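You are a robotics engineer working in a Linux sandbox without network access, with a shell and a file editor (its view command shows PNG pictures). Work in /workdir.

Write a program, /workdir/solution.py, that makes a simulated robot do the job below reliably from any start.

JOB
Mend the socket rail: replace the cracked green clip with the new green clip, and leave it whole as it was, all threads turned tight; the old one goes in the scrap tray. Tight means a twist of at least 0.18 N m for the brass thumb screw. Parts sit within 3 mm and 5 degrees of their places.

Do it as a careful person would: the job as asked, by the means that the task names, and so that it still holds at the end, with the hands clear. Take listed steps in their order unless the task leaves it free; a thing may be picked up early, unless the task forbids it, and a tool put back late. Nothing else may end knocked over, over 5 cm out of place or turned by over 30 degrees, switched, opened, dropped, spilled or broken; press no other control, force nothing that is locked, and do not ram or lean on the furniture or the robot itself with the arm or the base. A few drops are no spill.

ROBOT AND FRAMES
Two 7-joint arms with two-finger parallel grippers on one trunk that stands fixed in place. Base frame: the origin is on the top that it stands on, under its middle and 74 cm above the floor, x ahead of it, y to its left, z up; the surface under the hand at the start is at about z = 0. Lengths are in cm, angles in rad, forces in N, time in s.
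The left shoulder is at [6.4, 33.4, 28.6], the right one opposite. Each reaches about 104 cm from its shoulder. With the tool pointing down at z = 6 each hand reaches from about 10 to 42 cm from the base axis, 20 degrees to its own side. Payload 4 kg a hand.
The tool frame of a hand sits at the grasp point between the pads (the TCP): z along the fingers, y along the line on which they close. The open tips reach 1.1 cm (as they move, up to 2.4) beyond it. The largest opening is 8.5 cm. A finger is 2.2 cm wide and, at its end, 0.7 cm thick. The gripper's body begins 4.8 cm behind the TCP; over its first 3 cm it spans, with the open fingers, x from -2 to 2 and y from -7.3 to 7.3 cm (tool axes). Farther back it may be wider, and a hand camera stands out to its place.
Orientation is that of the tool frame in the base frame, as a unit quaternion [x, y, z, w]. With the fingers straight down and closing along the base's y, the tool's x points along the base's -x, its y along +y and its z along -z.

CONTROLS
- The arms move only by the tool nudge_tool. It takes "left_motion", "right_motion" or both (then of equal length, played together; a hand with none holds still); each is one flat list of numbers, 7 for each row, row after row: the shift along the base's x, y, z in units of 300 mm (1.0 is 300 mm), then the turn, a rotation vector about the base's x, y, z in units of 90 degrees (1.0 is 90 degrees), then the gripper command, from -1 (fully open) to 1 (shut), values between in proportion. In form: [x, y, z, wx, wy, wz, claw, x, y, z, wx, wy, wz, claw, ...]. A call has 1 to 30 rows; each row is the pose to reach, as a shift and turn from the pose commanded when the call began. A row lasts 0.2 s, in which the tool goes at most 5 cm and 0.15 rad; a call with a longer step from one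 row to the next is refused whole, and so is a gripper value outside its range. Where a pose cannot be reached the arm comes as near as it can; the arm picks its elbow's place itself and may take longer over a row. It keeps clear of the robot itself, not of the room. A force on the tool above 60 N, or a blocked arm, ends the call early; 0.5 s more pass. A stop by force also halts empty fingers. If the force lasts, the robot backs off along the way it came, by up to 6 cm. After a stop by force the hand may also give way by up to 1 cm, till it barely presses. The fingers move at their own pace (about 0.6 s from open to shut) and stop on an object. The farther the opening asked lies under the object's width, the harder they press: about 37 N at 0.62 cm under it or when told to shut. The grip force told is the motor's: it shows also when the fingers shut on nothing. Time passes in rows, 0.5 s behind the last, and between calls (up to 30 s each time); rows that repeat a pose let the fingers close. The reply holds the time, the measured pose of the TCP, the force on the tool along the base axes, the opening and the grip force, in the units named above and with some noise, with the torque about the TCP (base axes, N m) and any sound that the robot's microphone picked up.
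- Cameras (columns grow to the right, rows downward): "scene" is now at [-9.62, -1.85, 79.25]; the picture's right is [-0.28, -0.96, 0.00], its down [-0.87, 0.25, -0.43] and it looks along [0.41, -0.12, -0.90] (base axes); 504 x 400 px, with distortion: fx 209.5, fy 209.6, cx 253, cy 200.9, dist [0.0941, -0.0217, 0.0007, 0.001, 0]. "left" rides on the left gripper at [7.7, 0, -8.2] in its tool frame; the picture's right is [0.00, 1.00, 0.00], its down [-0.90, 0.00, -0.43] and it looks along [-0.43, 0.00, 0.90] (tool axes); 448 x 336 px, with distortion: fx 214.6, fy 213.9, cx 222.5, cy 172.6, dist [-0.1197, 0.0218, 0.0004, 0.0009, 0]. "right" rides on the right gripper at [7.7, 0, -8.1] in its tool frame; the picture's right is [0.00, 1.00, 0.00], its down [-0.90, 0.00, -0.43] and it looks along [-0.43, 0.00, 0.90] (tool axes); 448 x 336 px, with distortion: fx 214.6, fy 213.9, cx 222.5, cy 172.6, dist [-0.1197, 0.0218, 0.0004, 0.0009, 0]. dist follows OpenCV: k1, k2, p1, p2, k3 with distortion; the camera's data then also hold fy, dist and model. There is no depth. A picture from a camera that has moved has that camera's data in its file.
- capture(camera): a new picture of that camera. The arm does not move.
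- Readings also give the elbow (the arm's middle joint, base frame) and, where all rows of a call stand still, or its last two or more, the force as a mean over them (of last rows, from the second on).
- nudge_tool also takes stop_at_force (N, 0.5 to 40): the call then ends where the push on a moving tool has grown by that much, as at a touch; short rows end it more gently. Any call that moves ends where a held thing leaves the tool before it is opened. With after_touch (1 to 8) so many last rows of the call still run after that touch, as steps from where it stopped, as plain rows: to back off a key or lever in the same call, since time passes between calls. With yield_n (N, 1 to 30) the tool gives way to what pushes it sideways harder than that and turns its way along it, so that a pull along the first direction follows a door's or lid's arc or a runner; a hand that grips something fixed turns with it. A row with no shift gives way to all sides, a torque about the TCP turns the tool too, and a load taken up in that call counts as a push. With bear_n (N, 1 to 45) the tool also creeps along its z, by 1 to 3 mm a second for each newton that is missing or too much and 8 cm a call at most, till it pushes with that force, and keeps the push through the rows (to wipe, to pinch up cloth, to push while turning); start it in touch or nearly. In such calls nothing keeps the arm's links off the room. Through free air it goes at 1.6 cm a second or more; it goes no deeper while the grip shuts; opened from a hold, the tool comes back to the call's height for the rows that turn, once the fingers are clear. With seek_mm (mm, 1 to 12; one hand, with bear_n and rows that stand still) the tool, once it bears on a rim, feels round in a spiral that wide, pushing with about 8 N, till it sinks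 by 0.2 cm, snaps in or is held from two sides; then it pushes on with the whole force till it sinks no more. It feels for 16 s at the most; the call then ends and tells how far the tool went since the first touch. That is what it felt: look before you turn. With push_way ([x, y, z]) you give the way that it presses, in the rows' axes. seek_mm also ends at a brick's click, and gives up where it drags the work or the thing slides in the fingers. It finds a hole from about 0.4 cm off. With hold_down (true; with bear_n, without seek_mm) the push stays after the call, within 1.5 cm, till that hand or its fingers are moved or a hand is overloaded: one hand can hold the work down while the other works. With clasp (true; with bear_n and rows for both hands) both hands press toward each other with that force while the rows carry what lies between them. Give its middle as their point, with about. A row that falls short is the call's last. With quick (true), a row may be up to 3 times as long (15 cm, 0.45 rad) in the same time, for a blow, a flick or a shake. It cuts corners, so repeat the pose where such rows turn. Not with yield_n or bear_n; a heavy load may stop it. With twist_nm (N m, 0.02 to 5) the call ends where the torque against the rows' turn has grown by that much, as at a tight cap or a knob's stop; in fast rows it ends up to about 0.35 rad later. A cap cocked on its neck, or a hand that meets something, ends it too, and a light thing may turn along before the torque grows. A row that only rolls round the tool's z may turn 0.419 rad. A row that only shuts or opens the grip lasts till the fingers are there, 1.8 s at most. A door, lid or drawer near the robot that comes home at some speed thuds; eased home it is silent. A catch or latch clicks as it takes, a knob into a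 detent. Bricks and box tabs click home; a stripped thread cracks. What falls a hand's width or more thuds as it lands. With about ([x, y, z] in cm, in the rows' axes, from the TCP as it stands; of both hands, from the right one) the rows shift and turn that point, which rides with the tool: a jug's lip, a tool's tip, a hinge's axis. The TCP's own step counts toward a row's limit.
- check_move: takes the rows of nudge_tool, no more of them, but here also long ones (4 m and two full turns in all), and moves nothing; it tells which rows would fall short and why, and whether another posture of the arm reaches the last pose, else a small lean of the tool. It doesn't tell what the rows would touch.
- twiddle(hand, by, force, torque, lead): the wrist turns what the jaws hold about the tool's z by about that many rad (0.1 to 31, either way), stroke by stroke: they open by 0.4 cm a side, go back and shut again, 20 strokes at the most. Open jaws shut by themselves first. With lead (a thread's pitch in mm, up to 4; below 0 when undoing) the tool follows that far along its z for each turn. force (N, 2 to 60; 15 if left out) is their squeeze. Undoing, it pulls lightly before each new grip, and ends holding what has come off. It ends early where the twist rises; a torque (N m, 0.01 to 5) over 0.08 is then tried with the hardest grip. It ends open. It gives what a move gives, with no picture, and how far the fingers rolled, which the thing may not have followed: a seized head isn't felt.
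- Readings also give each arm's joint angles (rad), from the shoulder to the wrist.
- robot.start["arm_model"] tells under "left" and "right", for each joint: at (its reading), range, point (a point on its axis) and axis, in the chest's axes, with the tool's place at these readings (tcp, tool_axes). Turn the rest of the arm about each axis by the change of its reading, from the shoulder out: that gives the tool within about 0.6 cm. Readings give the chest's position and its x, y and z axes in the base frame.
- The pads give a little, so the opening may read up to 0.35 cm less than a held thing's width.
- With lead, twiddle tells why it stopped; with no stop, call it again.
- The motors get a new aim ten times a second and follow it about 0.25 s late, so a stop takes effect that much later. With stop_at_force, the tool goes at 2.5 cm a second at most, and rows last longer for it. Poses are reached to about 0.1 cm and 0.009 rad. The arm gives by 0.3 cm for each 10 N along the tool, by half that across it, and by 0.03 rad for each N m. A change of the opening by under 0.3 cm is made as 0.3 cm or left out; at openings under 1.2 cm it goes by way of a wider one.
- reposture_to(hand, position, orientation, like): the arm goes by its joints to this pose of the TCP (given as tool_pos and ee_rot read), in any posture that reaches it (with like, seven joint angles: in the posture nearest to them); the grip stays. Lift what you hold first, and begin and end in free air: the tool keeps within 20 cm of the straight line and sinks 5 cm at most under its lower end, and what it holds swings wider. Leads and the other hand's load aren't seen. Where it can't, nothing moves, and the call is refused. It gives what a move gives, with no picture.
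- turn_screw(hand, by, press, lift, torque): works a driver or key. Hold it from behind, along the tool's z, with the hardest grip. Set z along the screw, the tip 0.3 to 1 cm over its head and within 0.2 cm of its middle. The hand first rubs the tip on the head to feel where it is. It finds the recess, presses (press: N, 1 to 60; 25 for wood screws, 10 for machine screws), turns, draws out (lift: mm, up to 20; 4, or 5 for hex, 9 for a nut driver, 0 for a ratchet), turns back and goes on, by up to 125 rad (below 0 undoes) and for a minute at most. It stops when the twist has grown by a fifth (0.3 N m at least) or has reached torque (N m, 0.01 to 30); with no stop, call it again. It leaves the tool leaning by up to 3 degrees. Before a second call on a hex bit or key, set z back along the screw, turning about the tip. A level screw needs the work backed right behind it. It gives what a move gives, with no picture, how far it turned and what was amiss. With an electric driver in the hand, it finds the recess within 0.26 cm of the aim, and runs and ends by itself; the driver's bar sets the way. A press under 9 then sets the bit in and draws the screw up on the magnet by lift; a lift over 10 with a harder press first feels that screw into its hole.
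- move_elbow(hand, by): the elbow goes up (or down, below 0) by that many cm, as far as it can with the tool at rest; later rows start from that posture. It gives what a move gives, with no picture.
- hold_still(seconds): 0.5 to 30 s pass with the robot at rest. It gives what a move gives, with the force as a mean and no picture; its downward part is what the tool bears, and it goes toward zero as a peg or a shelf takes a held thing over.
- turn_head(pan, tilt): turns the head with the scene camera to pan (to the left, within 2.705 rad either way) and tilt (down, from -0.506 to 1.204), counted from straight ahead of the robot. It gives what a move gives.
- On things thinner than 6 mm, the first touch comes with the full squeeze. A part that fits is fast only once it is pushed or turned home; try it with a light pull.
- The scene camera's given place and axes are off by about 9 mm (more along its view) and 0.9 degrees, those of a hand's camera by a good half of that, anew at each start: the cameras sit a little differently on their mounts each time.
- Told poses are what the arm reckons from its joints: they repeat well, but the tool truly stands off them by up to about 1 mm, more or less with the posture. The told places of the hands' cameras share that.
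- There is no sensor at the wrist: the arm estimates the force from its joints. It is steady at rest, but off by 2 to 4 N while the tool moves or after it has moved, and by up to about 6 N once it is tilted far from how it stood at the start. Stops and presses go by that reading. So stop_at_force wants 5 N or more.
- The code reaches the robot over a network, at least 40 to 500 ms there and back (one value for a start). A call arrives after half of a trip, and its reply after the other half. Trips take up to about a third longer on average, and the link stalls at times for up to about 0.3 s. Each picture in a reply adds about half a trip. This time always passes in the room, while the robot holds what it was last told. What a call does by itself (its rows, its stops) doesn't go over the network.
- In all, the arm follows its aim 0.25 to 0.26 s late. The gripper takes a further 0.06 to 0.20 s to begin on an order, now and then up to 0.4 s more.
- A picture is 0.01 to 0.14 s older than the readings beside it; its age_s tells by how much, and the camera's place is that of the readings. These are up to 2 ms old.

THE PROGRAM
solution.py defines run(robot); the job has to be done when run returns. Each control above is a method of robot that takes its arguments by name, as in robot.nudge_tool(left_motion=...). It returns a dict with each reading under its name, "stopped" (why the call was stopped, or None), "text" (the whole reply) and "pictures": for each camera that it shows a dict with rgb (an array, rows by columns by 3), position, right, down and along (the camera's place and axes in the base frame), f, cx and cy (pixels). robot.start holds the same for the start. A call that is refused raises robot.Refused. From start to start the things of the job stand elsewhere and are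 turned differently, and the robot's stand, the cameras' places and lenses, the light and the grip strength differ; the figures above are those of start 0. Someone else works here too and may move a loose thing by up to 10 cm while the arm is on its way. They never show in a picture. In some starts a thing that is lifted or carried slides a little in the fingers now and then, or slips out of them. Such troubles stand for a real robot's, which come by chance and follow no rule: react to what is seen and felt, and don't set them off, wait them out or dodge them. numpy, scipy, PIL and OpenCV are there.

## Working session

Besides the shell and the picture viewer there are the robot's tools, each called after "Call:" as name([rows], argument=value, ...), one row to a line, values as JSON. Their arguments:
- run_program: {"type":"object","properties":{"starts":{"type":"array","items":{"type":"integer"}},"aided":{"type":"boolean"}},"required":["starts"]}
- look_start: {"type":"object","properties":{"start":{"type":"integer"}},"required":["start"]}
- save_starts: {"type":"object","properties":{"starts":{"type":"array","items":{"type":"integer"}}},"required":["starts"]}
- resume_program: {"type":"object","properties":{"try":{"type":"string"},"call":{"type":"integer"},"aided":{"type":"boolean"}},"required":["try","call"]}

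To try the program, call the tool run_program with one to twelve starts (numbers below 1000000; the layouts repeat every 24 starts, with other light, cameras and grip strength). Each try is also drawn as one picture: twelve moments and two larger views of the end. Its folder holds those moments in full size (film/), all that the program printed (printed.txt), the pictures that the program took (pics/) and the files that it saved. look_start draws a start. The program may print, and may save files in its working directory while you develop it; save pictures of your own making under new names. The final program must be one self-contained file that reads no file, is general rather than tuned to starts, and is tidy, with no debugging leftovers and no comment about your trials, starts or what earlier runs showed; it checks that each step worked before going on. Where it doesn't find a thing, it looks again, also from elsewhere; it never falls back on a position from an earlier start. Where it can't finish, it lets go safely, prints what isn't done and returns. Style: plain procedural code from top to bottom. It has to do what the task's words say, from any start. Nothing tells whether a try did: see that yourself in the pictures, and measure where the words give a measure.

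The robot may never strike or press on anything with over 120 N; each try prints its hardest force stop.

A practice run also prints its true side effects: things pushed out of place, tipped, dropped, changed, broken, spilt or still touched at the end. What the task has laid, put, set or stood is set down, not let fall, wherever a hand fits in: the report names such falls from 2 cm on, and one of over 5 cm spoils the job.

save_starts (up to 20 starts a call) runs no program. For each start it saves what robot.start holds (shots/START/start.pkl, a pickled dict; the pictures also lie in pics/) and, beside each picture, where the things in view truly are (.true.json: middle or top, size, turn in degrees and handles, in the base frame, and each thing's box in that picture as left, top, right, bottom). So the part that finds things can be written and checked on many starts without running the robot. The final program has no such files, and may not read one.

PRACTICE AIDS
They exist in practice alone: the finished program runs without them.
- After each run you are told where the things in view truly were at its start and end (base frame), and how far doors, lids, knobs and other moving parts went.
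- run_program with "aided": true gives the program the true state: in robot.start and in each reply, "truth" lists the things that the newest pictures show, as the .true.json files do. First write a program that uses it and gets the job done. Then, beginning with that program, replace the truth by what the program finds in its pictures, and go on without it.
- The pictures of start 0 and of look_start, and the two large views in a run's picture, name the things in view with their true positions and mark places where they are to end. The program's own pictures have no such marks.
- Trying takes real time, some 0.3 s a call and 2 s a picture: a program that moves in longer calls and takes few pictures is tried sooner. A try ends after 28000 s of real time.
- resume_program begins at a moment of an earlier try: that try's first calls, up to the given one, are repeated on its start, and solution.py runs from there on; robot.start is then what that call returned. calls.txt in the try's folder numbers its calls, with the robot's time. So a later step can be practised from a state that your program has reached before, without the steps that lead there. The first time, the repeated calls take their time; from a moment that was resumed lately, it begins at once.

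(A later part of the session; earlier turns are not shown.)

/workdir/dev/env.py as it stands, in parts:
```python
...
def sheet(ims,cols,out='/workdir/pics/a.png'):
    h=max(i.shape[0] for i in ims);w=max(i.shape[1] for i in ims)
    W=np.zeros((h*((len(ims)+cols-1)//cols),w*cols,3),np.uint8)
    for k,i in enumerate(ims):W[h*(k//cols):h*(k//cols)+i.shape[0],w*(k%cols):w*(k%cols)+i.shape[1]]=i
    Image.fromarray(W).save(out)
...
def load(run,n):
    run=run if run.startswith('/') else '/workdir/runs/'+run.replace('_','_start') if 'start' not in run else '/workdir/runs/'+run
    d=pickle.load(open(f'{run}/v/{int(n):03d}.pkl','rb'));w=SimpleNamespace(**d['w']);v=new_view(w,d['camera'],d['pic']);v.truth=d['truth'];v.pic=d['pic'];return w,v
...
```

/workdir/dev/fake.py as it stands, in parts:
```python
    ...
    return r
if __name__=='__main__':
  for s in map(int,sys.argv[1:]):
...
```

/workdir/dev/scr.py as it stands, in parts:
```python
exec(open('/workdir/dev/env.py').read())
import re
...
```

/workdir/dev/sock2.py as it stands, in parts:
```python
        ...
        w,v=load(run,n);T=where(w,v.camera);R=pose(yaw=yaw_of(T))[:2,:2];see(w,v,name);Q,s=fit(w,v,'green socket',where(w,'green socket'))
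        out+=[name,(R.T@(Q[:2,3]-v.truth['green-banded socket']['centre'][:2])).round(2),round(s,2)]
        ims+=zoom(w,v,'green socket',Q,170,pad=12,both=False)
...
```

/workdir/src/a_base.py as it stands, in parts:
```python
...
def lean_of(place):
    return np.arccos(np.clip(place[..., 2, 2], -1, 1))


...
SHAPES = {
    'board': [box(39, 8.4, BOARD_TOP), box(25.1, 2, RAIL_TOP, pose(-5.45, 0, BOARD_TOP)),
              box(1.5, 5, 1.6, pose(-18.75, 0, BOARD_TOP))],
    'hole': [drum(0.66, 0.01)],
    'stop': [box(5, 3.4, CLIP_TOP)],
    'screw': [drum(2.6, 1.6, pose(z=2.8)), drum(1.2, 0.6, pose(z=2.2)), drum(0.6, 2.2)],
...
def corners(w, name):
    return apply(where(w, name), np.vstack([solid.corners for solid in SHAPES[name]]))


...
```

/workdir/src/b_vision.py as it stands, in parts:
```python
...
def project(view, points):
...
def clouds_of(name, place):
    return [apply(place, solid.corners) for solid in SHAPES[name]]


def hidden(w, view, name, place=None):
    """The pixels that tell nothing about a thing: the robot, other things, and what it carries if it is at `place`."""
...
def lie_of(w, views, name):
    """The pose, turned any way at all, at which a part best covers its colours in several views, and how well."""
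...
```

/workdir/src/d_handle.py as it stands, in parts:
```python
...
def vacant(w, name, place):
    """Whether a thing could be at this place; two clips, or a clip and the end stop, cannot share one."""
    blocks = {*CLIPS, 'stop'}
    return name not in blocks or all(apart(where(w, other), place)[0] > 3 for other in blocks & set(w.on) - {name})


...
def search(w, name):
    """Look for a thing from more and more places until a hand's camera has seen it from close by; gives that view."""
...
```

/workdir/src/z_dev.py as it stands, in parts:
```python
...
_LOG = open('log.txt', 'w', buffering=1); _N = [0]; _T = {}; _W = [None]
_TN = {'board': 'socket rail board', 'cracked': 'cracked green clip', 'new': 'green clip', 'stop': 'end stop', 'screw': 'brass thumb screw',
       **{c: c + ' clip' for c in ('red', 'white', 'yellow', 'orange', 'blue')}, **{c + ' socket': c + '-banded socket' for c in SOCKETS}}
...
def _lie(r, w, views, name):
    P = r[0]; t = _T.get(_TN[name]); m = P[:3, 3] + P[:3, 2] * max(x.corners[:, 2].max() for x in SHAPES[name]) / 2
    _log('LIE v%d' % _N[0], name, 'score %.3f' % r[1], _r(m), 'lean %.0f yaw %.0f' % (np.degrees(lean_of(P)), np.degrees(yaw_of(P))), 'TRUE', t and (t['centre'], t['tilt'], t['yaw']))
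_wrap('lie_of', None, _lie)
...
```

```bash
cd /workdir; grep -v '#' runs/032_start368/log.txt | cut -c1-150 | head -70
```

```text
 523.8 STEP go call 0
 527.5 RECOVER new
 536.4 NOROUTE right
 573.2 LIE v4 new score 0.054 [23.6, 34.5, 1.82] lean 100 yaw 86 TRUE ([23.7, 34.5, 1.7], 108, -89.0)
 573.2 RECOVER green socket
 588.6 NOROUTE right
 615.0 LIE v8 green socket score 0.064 [21.2, 34.33, 1.36] lean 84 yaw -88 TRUE ([21.5, 34.3, 1.3], 96, -85.0)
 615.0 CARRY new
 635.8   see v9 r board ok [1.0] at [30.01, 39.81, 0.0] y-90.5 ERR [0.01, 0.11] dz 0.00 dyaw -0.5 tilt 0
 640.7 approach new ('right', -90, 76)
 642.5   inhand v10
 653.7   inhand v11
 657.3 off [0.29, 0.006]
 659.0 off [0.233, 0.0]
 660.8 RECOVER new
 665.3 NOROUTE right
 692.3 LIE v15 new score 0.106 [15.58, 39.86, 0.31] lean 174 yaw 59 TRUE ([15.5, 39.9, 1.4], 0, -120.0)
 692.3 RECOVER green socket
 709.7 NOROUTE right
 738.2 LIE v19 green socket score 0.081 [22.71, 34.05, 1.28] lean 96 yaw 95 TRUE ([22.7, 34.1, 1.1], 90, -84.0)
 748.7   see v20 l board ok [0.99] at [30.12, 39.1, 0.0] y-90.4 ERR [0.12, -0.6] dz 0.00 dyaw -0.4 tilt 0
 753.6 approach new ('left', 0, 42)
 755.6   inhand v21
 768.6   inhand v22
 774.9 RECOVER new
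 813.5 LIE v26 new score 0.060 [14.84, 33.92, 1.96] lean 91 yaw 19 TRUE ([14.9, 34.0, 1.9], 90, -94.0)
 813.5 RECOVER green socket
 831.4 NOROUTE right
 853.2 LIE v30 green socket score 0.076 [22.49, 33.97, 1.18] lean 82 yaw 78 TRUE ([22.7, 34.1, 1.1], 90, -84.0)
 865.7 SHORT [3.092, 0.009]
 875.0 SHORT [3.031, 0.005]
 884.3 SHORT [2.999, 0.005]
 893.3 SHORT [2.985, 0.006]
 902.6 SHORT [2.962, 0.005]
 911.5 SHORT [3.013, 0.005]
 920.2 SHORT [2.976, 0.005]
 929.1 SHORT [2.953, 0.005]
 937.7 SHORT [3.099, 0.005]
 946.6 SHORT [3.005, 0.005]
 955.5 SHORT [3.026, 0.003]
 964.7 SHORT [3.08, 0.005]
 973.7 SHORT [3.069, 0.004]
 983.0 SHORT [2.991, 0.003]
```

```bash
cd /workdir; grep -B4 -m1 'SHORT \[3' runs/032_start368/log.txt | cut -c1-420; cat > dev/lie.py <<'E'
# lie.py run:lastview:name ...  replay lie_of, draw crops
exec(open('/workdir/dev/env.py').read())
TN={'cracked': 'cracked green clip', 'new': 'green clip', 'stop': 'end stop','green socket':'green-banded socket'}
def replay(run,n,name,ims=None):
    wv=[load(run,k) for k in range(n-3,n+1)];w=wv[-1][0];views=[v for _,v in wv]
    for w_,v in wv: v.blind=hidden(w_,v,name)
    t0=time.time();P,s=lie_of(w,views,name);t=[v.truth[TN[name]] for v in views if TN[name] in v.truth]
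    m=P[:3,3]+P[:3,2]*max(x.corners[:,2].max() for x in SHAPES[name])/2
    print(run,n,name,'score %.3f'%s,'err',t and (m-t[-1]['centre']).round(2),'lean %.0f'%np.degrees(lean_of(P)),'true',t and t[-1]['tilt'],'axis',P[:3,2].round(2),'moved',t and round(norm(np.subtract(t[0]['centre'],t[-1]['centre'])),1),'%.0fs'%(time.time()-t0))
    for v in views if ims is not None else ():
        c=project(v,m);M=np.array([[4,0,140-4*c[0]],[0,4,140-4*c[1]]]);im=cv2.warpAffine(((v.rgb/255)**.8*255).astype(np.uint8),M,(280,280),flags=cv2.INTER_CUBIC)
        for k,cl in enumerate(clouds_of(name,P)): cv2.polylines(im,[cv2.convexHull(((project(v,cl)-c)*4+140).astype(np.int32))],True,[(255,0,255),(0,255,255)][k])
        ims.append(im)
if __name__=='__main__':
    import re
    ims=[]
    for a in sys.argv[1:]:
        p=a.split(':')
        for l in open('/workdir/runs/'+p[0].replace('_','_start')+'/log.txt'):
            m=re.search(r'LIE v(\d+) (.*?) score',l)
            if m and (len(p)<2 or m[1] in p[1].split(',')): replay(p[0],int(m[1]),m[2],ims)
    sheet(ims[:24],4)
E
python dev/lie.py 032_368
```

```text
 860.6    #154 nudge l approach/travel [15.31, 38.99, 7.14] f [-0.7, -2.5, -3.3] w 4.72 0.0 sw-18 q7 0.29  
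 862.0    #155 move_ l travel/raise_elbow [15.29, 38.96, 7.13] f [-0.5, -2.1, -3.4] w 4.72 0.1 sw-10 q7 0.14  
 863.6    #157 nudge l take/approach [15.3, 38.96, 7.12] f [-0.3, -2.1, -3.0] w 4.72 0.0 sw-10 q7 0.13  
 865.7    #158 nudge l take/approach [15.13, 36.84, 5.19] f [-0.8, -2.8, -2.4] w 4.72 0.1 sw-9 q7 0.18  !! ["left hand out of reach, approached as far as the arm can: row 7 (row 7: the arm would meet the robot's body; short by 0.6 cm and 0.0 rad)"]
 865.7 SHORT [3.092, 0.009]
032_368 4 new score 0.054 err [-0.1   0.    0.12] lean 100 true 108 axis [-0.98  0.08 -0.17] moved 0.0 4s
032_368 8 green socket score 0.064 err [-0.3   0.03  0.06] lean 84 true 96 axis [0.98 0.14 0.1 ] moved 0.0 1s
032_368 15 new score 0.106 err [ 0.08 -0.04 -1.09] lean 174 true 0 axis [ 0.09  0.05 -0.99] moved 0.0 3s
032_368 19 green socket score 0.081 err [ 0.01 -0.05  0.18] lean 96 true 90 axis [-0.99 -0.11 -0.1 ] moved 0.0 1s
032_368 26 new score 0.060 err [-0.06 -0.08  0.06] lean 91 true 90 axis [ 0.04  1.   -0.02] moved 0.0 3s
032_368 30 green socket score 0.076 err [-0.21 -0.13  0.08] lean 82 true 90 axis [-0.98 -0.11  0.14] moved 0.0 1s
```

View /workdir/pics/a.png

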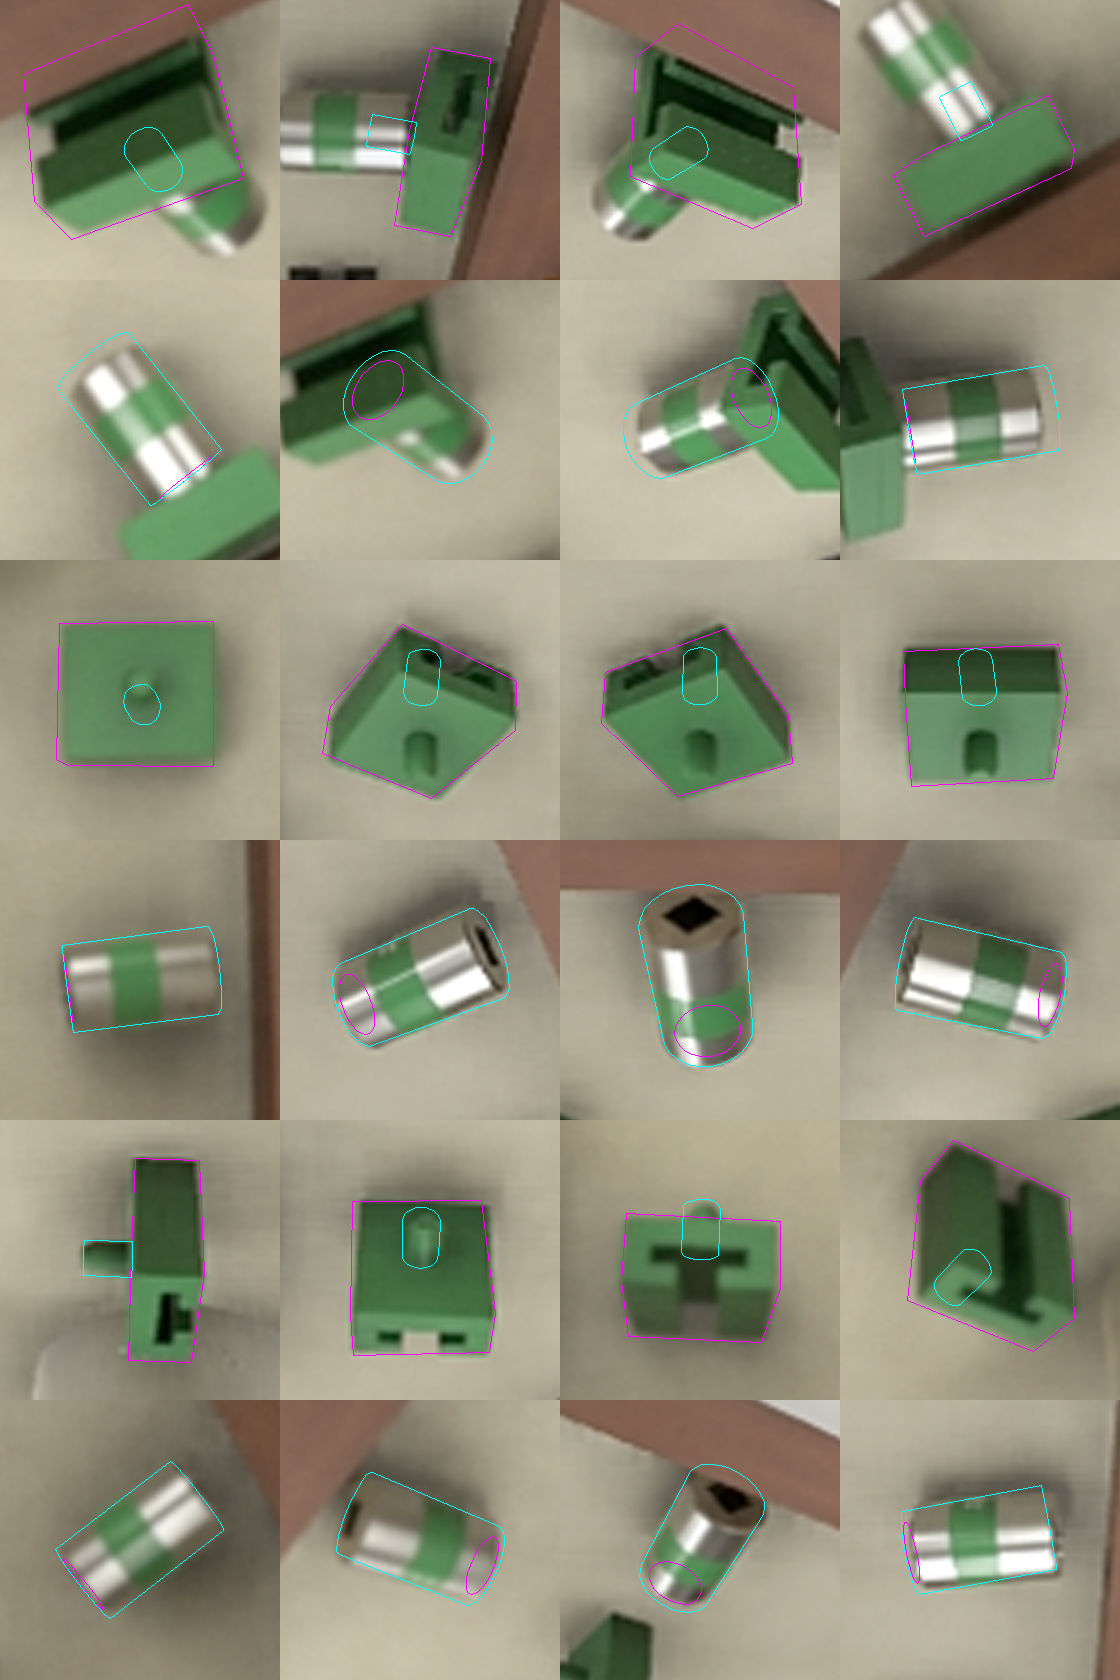

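```bash
cd /workdir; ls; wc -l src/*; cat mk.sh; cat /tmp/go1.py; cat dev/xfrom.py
```

```text
__pycache__
dev
fk.sh
lay.py
mk.sh
pics
runs
shots
solution.py
src
start0
sw.sh
tw.sh
  187 src/a_base.py
  279 src/b_vision.py
  233 src/c_motion.py
  368 src/d_handle.py
  259 src/e_job.py
   95 src/z_dev.py
 1421 total
cat src/[a-z]_*.py > solution.py; [ -n "$1" ] && echo "$1" >> solution.py; python -m py_compile solution.py
FROM=('030_start368',43)
def GO(w):
    release(w,SimpleNamespace(name='new',hand='right',width=3.4),'table');recover(w,'new')
    carry(w, 'new', 'board', lambda: [on_rail(w, ENTRY)])
    if w.on['green socket'] != 'new': move_socket(w)
# practice only: start from the state saved with a picture
def run(robot):
    d = pickle.load(open('/workdir/runs/%s/v/%03d.pkl' % FROM, 'rb'))['w']; d.pop('told')
    STEPS[:] = [('load', lambda w: vars(w).update(d)), _step('go', GO)]
    try: _run(_Spy(robot))
    except Exception: print(traceback.format_exc()[-900:])
```

```bash
cd /workdir; cat src/a_base.py src/b_vision.py
```

```text
"""Mend the socket rail: swap the cracked green clip for the new one and put all the rest back as it was.

Lengths are in cm and angles in rad. A pose is a 4 x 4 matrix, in the base frame unless said otherwise.
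A thing's own frame sits at the middle of its foot; the board's x runs along the rail to its open end.
`w` is what the program knows of the world: the last readings, and where each thing is and what carries it.
"""
from itertools import product
from types import SimpleNamespace

import cv2
import numpy as np
from numpy.linalg import inv, norm
from scipy.ndimage import map_coordinates
from scipy.optimize import least_squares
from scipy.sparse.csgraph import dijkstra
from scipy.spatial import ConvexHull
from scipy.spatial.transform import Rotation


# ---------------------------------------------------------------- geometry

def pose(x=0, y=0, z=0, yaw=0, pitch=0, roll=0):
    """A pose, or an array of poses if any argument is an array."""
    values = np.stack(np.broadcast_arrays(x, y, z, yaw, pitch, roll), -1)
    flat = values.reshape(-1, 6)
    poses = np.tile(np.eye(4), (len(flat), 1, 1))
    poses[:, :3, :3] = Rotation.from_euler('ZYX', flat[:, 3:]).as_matrix()
    poses[:, :3, 3] = flat[:, :3]
    return poses.reshape(values.shape[:-1] + (4, 4))


def apply(place, points):
    return np.asarray(points, float) @ np.swapaxes(place[..., :3, :3], -1, -2) + place[..., None, :3, 3]


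def yaw_of(place):
    return np.arctan2(place[1, 0], place[0, 0])


def lean_of(place):
    return np.arccos(np.clip(place[..., 2, 2], -1, 1))


def apart(a, b):
    """The distance and the angle between poses."""
    cosine = (np.sum(a[..., :3, :3] * b[..., :3, :3], (-1, -2)) - 1) / 2
    return norm(a[..., :3, 3] - b[..., :3, 3], axis=-1), np.arccos(np.clip(cosine, -1, 1))


def near(a, b, distance, angle):
    far, turned = apart(a, b)
    return (far < distance) & (turned < angle)


def grid(*axes):
    return np.array(list(product(*axes)), float)


def box(length, width, height, foot=np.eye(4), skin=0.0):
    """A solid: its middle, its half sizes, its corners, and a skin that the robot keeps out of."""
    half = np.array([length, width, height]) / 2
    middle = foot @ pose(z=height / 2)
    return SimpleNamespace(middle=middle, half=half, skin=skin, corners=apply(middle, grid(*[(-1, 1)] * 3) * half))


def drum(diameter, height, foot=np.eye(4)):
    solid = box(0, 0, height, foot)
    angle, level = grid(np.arange(24) * np.pi / 12, (0, height)).T
    solid.half[:2] = diameter / 2
    solid.corners = apply(foot, np.c_[np.cos(angle) * diameter / 2, np.sin(angle) * diameter / 2, level])
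    return solid


def rod(start, end, radius):
    x, y, z = np.subtract(end, start)
    return box(0, 0, norm([x, y, z]), pose(*start, np.arctan2(y, x), np.arctan2(np.hypot(x, y), z)), radius)


# ---------------------------------------------------------------- the things and the robot

BOARD_TOP = 2.2
RAIL_TOP = 0.9
CLIP_TOP = 1.6
HOLE = 8.5
SEATS = {'red': -16.1, 'white': -12.29, 'yellow': -8.48, 'cracked': -4.67, 'orange': -0.86, 'blue': 2.95, 'stop': 7.4}
SOCKETS = {'red': 1.8, 'white': 1.9, 'yellow': 2.0, 'green': 2.2, 'orange': 2.5, 'blue': 2.7}
CLIPS = ('red', 'white', 'yellow', 'cracked', 'orange', 'blue', 'new')
PARTS = (*CLIPS, 'stop', 'green socket')
TOPS = {'table': 0, 'board': BOARD_TOP, 'tray': 0.4, **dict.fromkeys(CLIPS, CLIP_TOP)}
ENTRY = 9.7  # where a clip stands just clear of the rail's tip
HANGS = {'stop': 0.6, 'green socket': 1.2}  # how far the screw sinks when its stop is lifted; the stud's length
THREAD = 31  # how far the screw turns in its thread
TIGHT = 0.32  # N m; well over the twist that the job asks for, since the wrist only estimates it
TITLES = {'board': 'board', 'stop': 'end stop', 'screw': 'thumb screw', 'tray': 'scrap tray',
          'green socket': 'green socket', **{name: name + ' clip' for name in CLIPS}}
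SCREW_IN_STOP = pose(HOLE - SEATS['stop'])
SHEET = pose(roll=np.radians(64)) @ pose(y=14.85)

# The first solid of a shape is the one that is looked for in pictures; of a socket, that is its dark mouth.
SHAPES = {
    'board': [box(39, 8.4, BOARD_TOP), box(25.1, 2, RAIL_TOP, pose(-5.45, 0, BOARD_TOP)),
              box(1.5, 5, 1.6, pose(-18.75, 0, BOARD_TOP))],
    'hole': [drum(0.66, 0.01)],
    'stop': [box(5, 3.4, CLIP_TOP)],
    'screw': [drum(2.6, 1.6, pose(z=2.8)), drum(1.2, 0.6, pose(z=2.2)), drum(0.6, 2.2)],
    'tray': [box(12.4, 9.4, 0.1, pose(z=2.5), skin=-np.inf)] + [box(13, 0.4, 2.6, pose(y=y), 0.4) for y in (-4.8, 4.8)]
            + [box(0.4, 10, 2.6, pose(x), 0.4) for x in (-6.3, 6.3)],
    'leaflet': [box(42, 29.7, 0.1, SHEET, skin=1.5), box(42, 17, 1, pose(y=8.5), skin=1.5),
                box(30, 8, 18, pose(y=13), skin=1.5)],
    **{name: [box(3.8, 3.4, CLIP_TOP), drum(0.9, 1.2, pose(z=CLIP_TOP))] for name in CLIPS},
    **{name + ' socket': [drum(size - 0.6, 0.01, pose(z=3.6)), drum(size, 3.6)] for name, size in SOCKETS.items()},
}

HANDS = ('left', 'right')
OTHER = {'left': 'right', 'right': 'left'}
SHOULDER = {'left': np.array([6, 33, 28.57]), 'right': np.array([6, -33, 28.57])}
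WRIST_SENSE = {'left': 1, 'right': -1}  # the way the last joint turns about the tool's z
UPPER_ARM, FOREARM, WRIST = 42.08, 31.43, 30.95
WIDE_OPEN = 8.5
SLACK = 1.3  # how much wider than a thing the fingers open
SQUEEZE = 0.9  # how much narrower than a thing they are told to close
DOWN = pose(roll=np.pi)
HOVER = pose(z=-6)  # from a grasp to the pose from which the hand looks before it
HEAD = rod((-16, 0, 74), (-16, 0, 84), 10)
MAST = np.linspace((1.6, 0, 11), (-17, 0, 72), 5)
TRUNK = [drum(9.2, 9), box(19.5, 7, 4, pose(-1.5, 0, 8), skin=0.5)]
TRUNK += [rod(low, high, 2.5) for low, high in zip(MAST, MAST[1:])]
TRUNK += [rod(top * (1, 1, 0), top, 4.8) for top in SHOULDER.values()]
TRUNK += [rod(top - (0, 0, 2), top, 7) for top in SHOULDER.values()]


def where(w, name):
    if name == 'table':
        return np.eye(4)
    if name in HANDS:
        place = pose(*w.told[name + '_tool_pos'])
        place[:3, :3] = Rotation.from_quat(w.told[name + '_ee_rot']).as_matrix()
        return place
    return where(w, w.on[name]) @ w.at[name]


def note(w, name, place, on=None):
    """Remember where a thing is, and with `on` what carries it from now on."""
    w.on[name] = on or w.on.get(name, 'table')
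    w.at[name] = inv(where(w, w.on[name])) @ place


def rides(w, name, carrier):
    return name == carrier or (name in w.on and rides(w, w.on[name], carrier))


def riders(w, carrier):
    return [name for name in w.on if rides(w, name, carrier)]


def on_rail(w, along):
    return where(w, 'board') @ pose(along, 0, BOARD_TOP)


def along_rail(w, name):
    return (inv(where(w, 'board')) @ where(w, name))[0, 3]


def engaged(w, name):
    """Whether the rail holds a clip or the end stop, so that it can only slide."""
    return name in (*CLIPS, 'stop') and w.on.get(name) == 'board' and along_rail(w, name) < 7.9


def toppled(w, name):
    return lean_of(where(w, name)) > 0.25


def corners(w, name):
    return apply(where(w, name), np.vstack([solid.corners for solid in SHAPES[name]]))


def finger_reach(opening):
    """How far the finger tips stand out beyond the TCP."""
    return np.sqrt(5.715 ** 2 - (opening / 2 - 0.71) ** 2) - 3.645


def arm_solids(w, hand):
    tool, elbow = where(w, hand), w.told[hand + '_elbow']
    wrist, palm, camera, left, right, tips = apply(tool, [(0, 0, -WRIST), (0, 0, -8), (6, 0, -13), (0, -4.5, -5),
                                                          (0, 4.5, -5), (0, 0, -3)])
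    return [rod(SHOULDER[hand], elbow, 6.5), rod(elbow, wrist, 6), rod(wrist, palm, 4.6), rod(palm, camera, 4.6),
            rod(left, right, 3.5), rod(palm, tips, 5.5)]


# ---------------------------------------------------------------- seeing

# A hue has four channels, each a mix of the logs of R, G and B, less the table's.
# A colour is a range (low, high, softness) in some of them.
RED, YELLOW, LIGHT, WARM = range(4)
CHANNELS = np.array([(1, -1, 0), (0, 1, -1), (1 / 3, 1 / 3, 1 / 3), (1.1, 0.1, -0.9)], np.float32)
COLOURS = {
    'wood': {RED: (0.12, 1, 0.16), YELLOW: (-0.25, 0.34, 0.2), LIGHT: (-3, 0.4, 0.3)},
    'green': {RED: (-2, -0.18, 0.2), YELLOW: (-0.2, 1.5, 0.2), LIGHT: (-3, 1, 0.3)},
    'blue': {RED: (-2, 0.1, 0.2), YELLOW: (-2.5, -0.2, 0.3), LIGHT: (-3, 1, 0.3)},
    'orange': {RED: (0.25, 2, 0.2), WARM: (0.42, 4, 0.4)},
    'brass': {RED: (-0.2, 0.62, 0.2), YELLOW: (0.4, 3.5, 0.3), LIGHT: (-3, 1, 0.3)},
    'grey': {RED: (-0.2, 0.4, 0.2), WARM: (-1.2, -0.27, 0.25)},
    'black': {RED: (-0.6, 0.4, 0.3), YELLOW: (-0.6, 0.4, 0.3), LIGHT: (-5, -0.85, 0.7)},
    'shade': {LIGHT: (-5, -1.6, 1)},
    'paper': {RED: (-0.1, 0.1, 0.1), YELLOW: (-0.2, -0.02, 0.09), LIGHT: (-0.7, 1.5, 0.3)},
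    'steel': {RED: (-0.16, -0.015, 0.05), YELLOW: (-0.28, 0.02, 0.1), LIGHT: (-1.6, 1.5, 0.3)},
}
COLOUR_OF = {'board': 'wood', 'stop': 'grey', 'screw': 'brass', 'tray': 'steel', 'leaflet': 'paper', 'blue': 'blue',
             'orange': 'orange', 'cracked': 'green', 'new': 'green', 'green socket': 'shade', 'hole': 'shade'}

GLARE = 0.25  # pixels by which the bright surroundings eat into a dark thing

# The outline of a wide open finger and its links as the hand's camera sees it, in the tool frame.
FINGER = [[(-0.88, 4.17, -2.83), (-0.87, 4.17, 0.87), (1.06, 4.14, 0.85), (1.04, 5.03, 0.85), (0.72, 5.13, 0.46)],
          [(0.84, 5.53, -0.3), (0.92, 5.47, -2.26)],
          [(1.45, 5.15, -3.06), (1.45, 5.29, -3.17), (1.46, 5.42, -3.44)],
          [(0.98, 5.95, -3.3), (0.96, 6.59, -3.52)],
          [(1.52, 6.72, -3.67), (1.48, 6.87, -3.71), (1.42, 7.29, -4.07)]]


def new_view(w, camera, picture):
    eye = pose(*picture['position'])
    eye[:3, :3] = Rotation.from_matrix(np.c_[picture['right'], picture['down'], picture['along']]).as_matrix()
    rgb = np.asarray(picture['rgb'], np.float32)
    hue = np.log(cv2.GaussianBlur(rgb, (0, 0), 0.7) + 6) @ CHANNELS.T
    hue -= np.median(hue[hue[..., LIGHT] >= np.median(hue[..., LIGHT])], 0)
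    return SimpleNamespace(camera=camera, eye=eye @ w.trim[camera], rgb=rgb, hue=hue,
                           focal=np.array([picture['f'], picture.get('fy', picture['f'])]),
                           centre=np.array([picture['cx'], picture['cy']]), dist=picture.get('dist', [0] * 5))


def capture(w, camera):
    return new_view(w, camera, w.robot.capture(camera=camera)['pictures'][camera])


def project(view, points):
    local = (points - view.eye[:3, 3]) @ view.eye[:3, :3]
    depth = np.maximum(local[..., 2], 0.5 * np.hypot(local[..., 0], local[..., 1]) + 1e-6)
    x, y = local[..., 0] / depth, local[..., 1] / depth
    k1, k2, p1, p2, k3 = view.dist
    r2 = x * x + y * y
    gain = 1 + r2 * (k1 + r2 * (k2 + r2 * k3)) + 2 * (p1 * y + p2 * x)
    return np.stack([x * gain + p2 * r2, y * gain + p1 * r2], -1) * view.focal + view.centre


def sample(image, pixels, outside=0.0):
    return map_coordinates(image, [pixels[..., 1], pixels[..., 0]], order=1, cval=outside)


def tint(view, colour):
    """For each pixel, from 0 to 1, how much it has that colour."""
    inside = [np.minimum(view.hue[..., channel] - low, high - view.hue[..., channel]) / softness
              for channel, (low, high, softness) in COLOURS[colour].items()]
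    glint = colour == 'brass' and view.rgb[..., 0] > 245
    return np.clip(np.min(inside, 0) + 0.5, glint, 1)


def paint(view, clouds, grow=0):
    """The pixels that the convex hulls of these clouds of points cover."""
    mask = np.zeros(view.rgb.shape[:2], np.float32)
    for points in clouds:
        ahead = points[(points - view.eye[:3, 3]) @ view.eye[:3, 2] > 0.5]
        if len(ahead) > 2:
            cv2.fillConvexPoly(mask, cv2.convexHull(np.round(project(view, ahead)).astype(np.int32)), 1)
    return cv2.dilate(mask, np.ones((2 * grow + 1,) * 2))


def clouds_of(name, place):
    return [apply(place, solid.corners) for solid in SHAPES[name]]


def hidden(w, view, name, place=None):
    """The pixels that tell nothing about a thing: the robot, other things, and what it carries if it is at `place`."""
    solids = TRUNK + [solid for hand in HANDS if hand != view.camera for solid in arm_solids(w, hand)]
    ball = grid(*[(-1, -0.4, 0.4, 1)] * 3)
    ball *= 0.85 / norm(ball, axis=1)[:, None]
    clouds = [(solid.corners[:, None] + solid.skin * ball).reshape(-1, 3) for solid in solids]
    if view.camera in HANDS:
        y = w.told[view.camera + '_gripper_width'] / 2
        z = finger_reach(2 * y)
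        pad = np.vstack([grid((-1.1, 1.1), (y, y + 0.8), (z, z - 5)), grid((-0.7, 0.7), [y + 1.4], (z - 1, z - 5))])
        links = np.vstack([grid((-1.9, 1.9), (y - 0.1, y + 3), [z - 4.2]), grid((-1.9, 1.9), (0.6, 7), [-7.5])])
        palm = grid((-2.8, 2.8), (0, 4), (-5.2, -7.5))
        clouds += [apply(where(w, view.camera), part * (1, side, 1))
                   for part in (pad, links, palm) for side in (-1, 1)]
    for other in set(w.on) - {'board', 'hole'}:
        if rides(w, name, other) or (name, other) == ('cracked', 'tray'):
            continue
        if not rides(w, other, name):
            clouds += clouds_of(other, where(w, other))
        elif place is not None:
            clouds += clouds_of(other, place @ inv(where(w, name)) @ where(w, other))
    return paint(view, clouds, grow=3)


def spot(w, view, name, around, spread):
    """Coarse search: the pose within `spread` of `around` at which a thing best covers its colour, or None."""
    solid = SHAPES[name][0]
    margin = np.clip(solid.half[1] / 3, 0.7, 1.0)
    ring = grid(*[np.linspace(-1, 1, 9)] * 2, [0])
    ring = ring[abs(ring).max(1) == 1]
    colour = cv2.morphologyEx(tint(view, COLOUR_OF[name]), cv2.MORPH_CLOSE, np.ones((5, 5)))
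    evidence = (colour - 0.5) * (1 - hidden(w, view, name))

    def along_ring(size):
        return sample(evidence, project(view, apply(places @ solid.middle, ring * size)))

    steps = np.arange(-spread, spread, 1.5 * margin)
    seeds = grid(steps, steps)
    seeds = seeds[norm(seeds, axis=1) < spread] + around[:2, 3]
    places = pose(*seeds.T, around[2, 3])
    filled = np.maximum(along_ring(0.6 * solid.half[1]), 0).mean(1)
    order = np.argsort(along_ring(1.4 * solid.half[0]).mean(1) / 2 - filled)
    seeds = seeds[order[filled[order] > 0.12][:1500]]
    if len(seeds) == 0:
        return None
    turn = 1.5 * margin / solid.half[0]
    yaws = yaw_of(around) + np.arange(-np.pi / 2, np.pi / 2, turn)
    guesses = np.c_[np.repeat(seeds, len(yaws), 0), np.tile(yaws, len(seeds))]
    for scale in (0.7, 0.5, 0.3, 0.15, 0):
        places = pose(guesses[:, 0], guesses[:, 1], around[2, 3], guesses[:, 2])
        score = np.mean(along_ring(solid.half - margin) - along_ring(solid.half + margin), 1)
        best = np.argsort(-score)[:12]
        guesses = (guesses[best, None] + grid(*[(-1, 0, 1)] * 3) * scale * (margin, margin, turn)).reshape(-1, 3)
    return places[best[0]] if score[best[0]] > 0.27 else None


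def trace(line, step):
    """Points along a polyline, each with a second point just ahead of it."""
    run = np.r_[0, np.cumsum(norm(np.diff(line, axis=0), axis=1))]
    at = np.arange(step / 2, run[-1] - 0.02, step)[:, None] + (0, 0.01)
    return np.stack([np.interp(at, run, axis) for axis in np.transpose(line)], -1)


def outline(w, view, name, place):
    """The silhouette of a thing at a pose, anticlockwise in the picture, in the thing's own frame."""
    solid = SHAPES[name][0]
    rays = apply(place, solid.corners) - view.eye[:3, 3]
    ring = ConvexHull(rays[:, :2] / -rays[:, 2:]).vertices
    points = trace(solid.corners[np.r_[ring, ring[0]]], 0.07 * np.sqrt(solid.half[0]))
    if name in CLIPS and engaged(w, name):
        points[(abs(points[:, 0, 1]) < 1) & (points[:, 0, 2] < RAIL_TOP), :, 2] = RAIL_TOP
    if name == 'board':  # its short ends count fourfold, since they alone tell where it is lengthwise
        points = np.repeat(points, 1 + 3 * np.isclose(abs(points[:, 0, 0]), solid.half[0]), 0)
    return points


def edges(view, colour, blind, points, radius):
    """Where the colour ends, within `radius` pixels of each traced point: pixels, normals, in view, found."""
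    pixels = project(view, points)
    along = pixels[:, 1] - pixels[:, 0]
    normals = np.c_[-along[:, 1], along[:, 0]] / (norm(along, axis=1)[:, None] + 1e-9)
    steps = np.arange(-radius - 3, radius + 3.01, 0.25)
    strips = pixels[:, :1] + normals[:, None] * steps[:, None]
    share = sample(colour, strips)
    rgb = np.stack([sample(view.rgb[..., k], strips) for k in range(3)], -1)
    covered = sample(blind, strips, 1) > 0
    fall = (share[:, :-20] - share[:, 20:]) * ~covered[:, 10:-10]
    slope = norm(rgb[:, 14:-6] - rgb[:, 6:-14], axis=2)
    peak = np.argmax(fall ** 5 * slope, 1)
    window = abs(np.arange(fall.shape[1]) - peak[:, None]) <= 8
    peak = np.argmax(slope * window, 1)
    weight = slope ** 4 * (abs(np.arange(fall.shape[1]) - peak[:, None]) <= 4) + 1e-9
    offset = weight @ steps[10:-10] / weight.sum(1) + GLARE
    found = np.max(fall * window, 1) > 0.3
    return pixels[:, 0] + normals * offset[:, None], normals, ~covered[:, len(steps) // 2], found


def align(view, colour, blind, trace_at, guess, axes, doubt, radii):
    """Fit an outline to the picture. `doubt` is how far the pose may be off, as pose() values in `axes`.

    Gives the pose, and the share of the outline in view that lies on an edge.
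    """
    free = np.flatnonzero(doubt)
    scales = np.diag(doubt)[free]
    relative = inv(axes) @ guess
    shift = np.zeros(len(free))

    def placed(values):
        return axes @ pose(*(values @ scales)) @ relative

    def misfit(values):
        return np.sum((project(view, apply(placed(values), points[:, 0])) - pixels) * normals, 1)

    for radius in radii:
        points = trace_at(placed(shift))
        pixels, normals, shown, found = edges(view, colour, blind, apply(placed(shift), points), radius)
        shift = least_squares(lambda values: np.r_[misfit(values)[found & shown], np.tile(values, 9) * 0.2], shift,
                              loss='cauchy', f_scale=radius / 3, max_nfev=12).x
    matched = found & shown & (abs(misfit(shift)) < 1.5)
    return placed(shift), matched.sum() / max(shown.sum(), 20, len(shown) / 5)


def fit(w, view, name, guess, doubt=0.5):
    """Fine search: the pose of a resting thing near `guess`, and from 0 to 1 how well the picture bears it out."""
    half, blind = SHAPES[name][0].half, hidden(w, view, name, guess)
    freedom = np.array((1, 0.3, 0, 0, 0, 0) if engaged(w, name) else (1, 1, 0, 0.5 / half[0], 0, 0))
    if name == 'board':  # it may shift lengthwise only if a short end is in view
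        rim = outline(w, view, name, guess)[:, 0]
        ends = apply(guess, rim[np.isclose(abs(rim[:, 0]), half[0])] * (1.02, 1, 1))
        freedom[0] = np.sum(sample(blind, project(view, ends), 1) == 0) > 16
    first = np.clip(round(1.5 * doubt * view.focal[0] / norm(guess[:3, 3] - view.eye[:3, 3])), 4, 30)
    return align(view, tint(view, COLOUR_OF[name]), blind, lambda at: outline(w, view, name, at), guess,
                 pose(*guess[:3, 3], yaw_of(guess)), doubt * freedom, (first, first // 2 + 1, 3, 2))


def patches(solid, faces=(-1, 0, 1)):
    """Points spread evenly over a solid's bottom (-1), sides (0) and top (1), and their normals."""
    hull = ConvexHull(solid.corners)
    a, b, c = solid.corners[hull.simplices.T]
    areas = norm(np.cross(b - a, c - a), axis=1) / 2 * np.isin(hull.equations[:, 2].round(), faces)
    run = np.arange(0.05, areas.sum(), 0.1)
    k = np.searchsorted(areas.cumsum(), run)
    out, across = np.sqrt((areas.cumsum()[k] - run) / areas[k]), np.arange(len(k)) * 0.618 % 1
    return a[k] + out[:, None] * (b[k] - a[k] + across[:, None] * (c[k] - b[k])), hull.equations[k, :3]


def markings(name):
    """The coloured surfaces by which a part is known however it lies: colour, points, normals."""
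    if name == 'green socket':
        return [('green', *patches(drum(2.2, 1.2, pose(z=1.4)), [0])), ('shade', *patches(SHAPES[name][0], [1]))]
    head = [('brass', *patches(drum(2.6, 1.6, SCREW_IN_STOP @ pose(z=2.6))))] if name == 'stop' else []
    return [(COLOUR_OF[name], *patches(solid)) for solid in SHAPES[name]] + head


def lie_of(w, views, name):
    """The pose, turned any way at all, at which a part best covers its colours in several views, and how well."""
    marks, chance = markings(name), np.random.default_rng(0)
    shown = [1 - hidden(w, view, name) for view in views]
    layers = [(view, (tint(view, colour) - 0.55) * mask, points, normals)
              for colour, points, normals in marks for view, mask in zip(views, shown)]
    middle = pose(*marks[0][1].mean(0))

    def cover(middles):
        places, total = middles @ inv(middle), 0
        for view, evidence, points, normals in layers:
            sight = (inv(middles) @ view.eye)[..., :3, 3]
            facing = np.maximum(sight @ normals.T, 0) / norm(sight, axis=-1, keepdims=True)
            total += np.sum(facing * sample(evidence, project(view, apply(places, points))), -1)
        return total

    steps = np.arange(-25, 25, 0.5)
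    seeds = grid(steps, steps, np.arange(1, 6, 0.5)) + where(w, name)[:3, 3] * (1, 1, 0)
    votes = sum(sample(cv2.blur(evidence, (7, 7)), project(view, seeds)) for view, evidence, *_ in layers[:len(views)])
    guesses = pose(*seeds[np.argsort(-votes)[:100].repeat(30)].T, *chance.uniform(-np.pi, np.pi, (3, 3000)))
    guesses = guesses[np.argsort(-cover(guesses))[:40]]
    for scale in np.geomspace(0.5, 0.03, 30):
        tries = guesses[:, None] @ pose(*chance.normal(size=(6, 40, 12)) * scale * np.linspace(0, 1, 12))
        guesses = tries[np.arange(40), cover(tries).argmax(1)]
    scores = cover(guesses) / sum(len(points) for _, _, points, _ in layers)
    return guesses[scores.argmax()] @ inv(middle), scores.max()


def calibrate(w, hand, views):
    """Find how a hand's camera really sits from the outline of the open fingers, which all its views share."""
    view = SimpleNamespace(**vars(views[-1]))
    view.rgb = np.mean([each.rgb for each in views], 0)
    view.hue = np.mean([each.hue for each in views], 0)
    lines = [np.array(line)[::-side] * (1, side, 1) for line in FINGER for side in (1, -1)]
    points = np.vstack([trace(line, 0.04)[2:-2] for line in lines])
    tool, black = where(w, hand), tint(view, 'black')
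    seen, support = align(view, black, 0 * black, lambda at: points, tool, view.eye,
                          (0.4, 0.4, 0.6, 0.01, 0.01, 0.01), (24, 18, 12, 8, 4, 2, 2))
    if support > 0.85:
        w.trim[hand] = inv(view.eye) @ tool @ inv(seen) @ view.eye
    return support > 0.85
```

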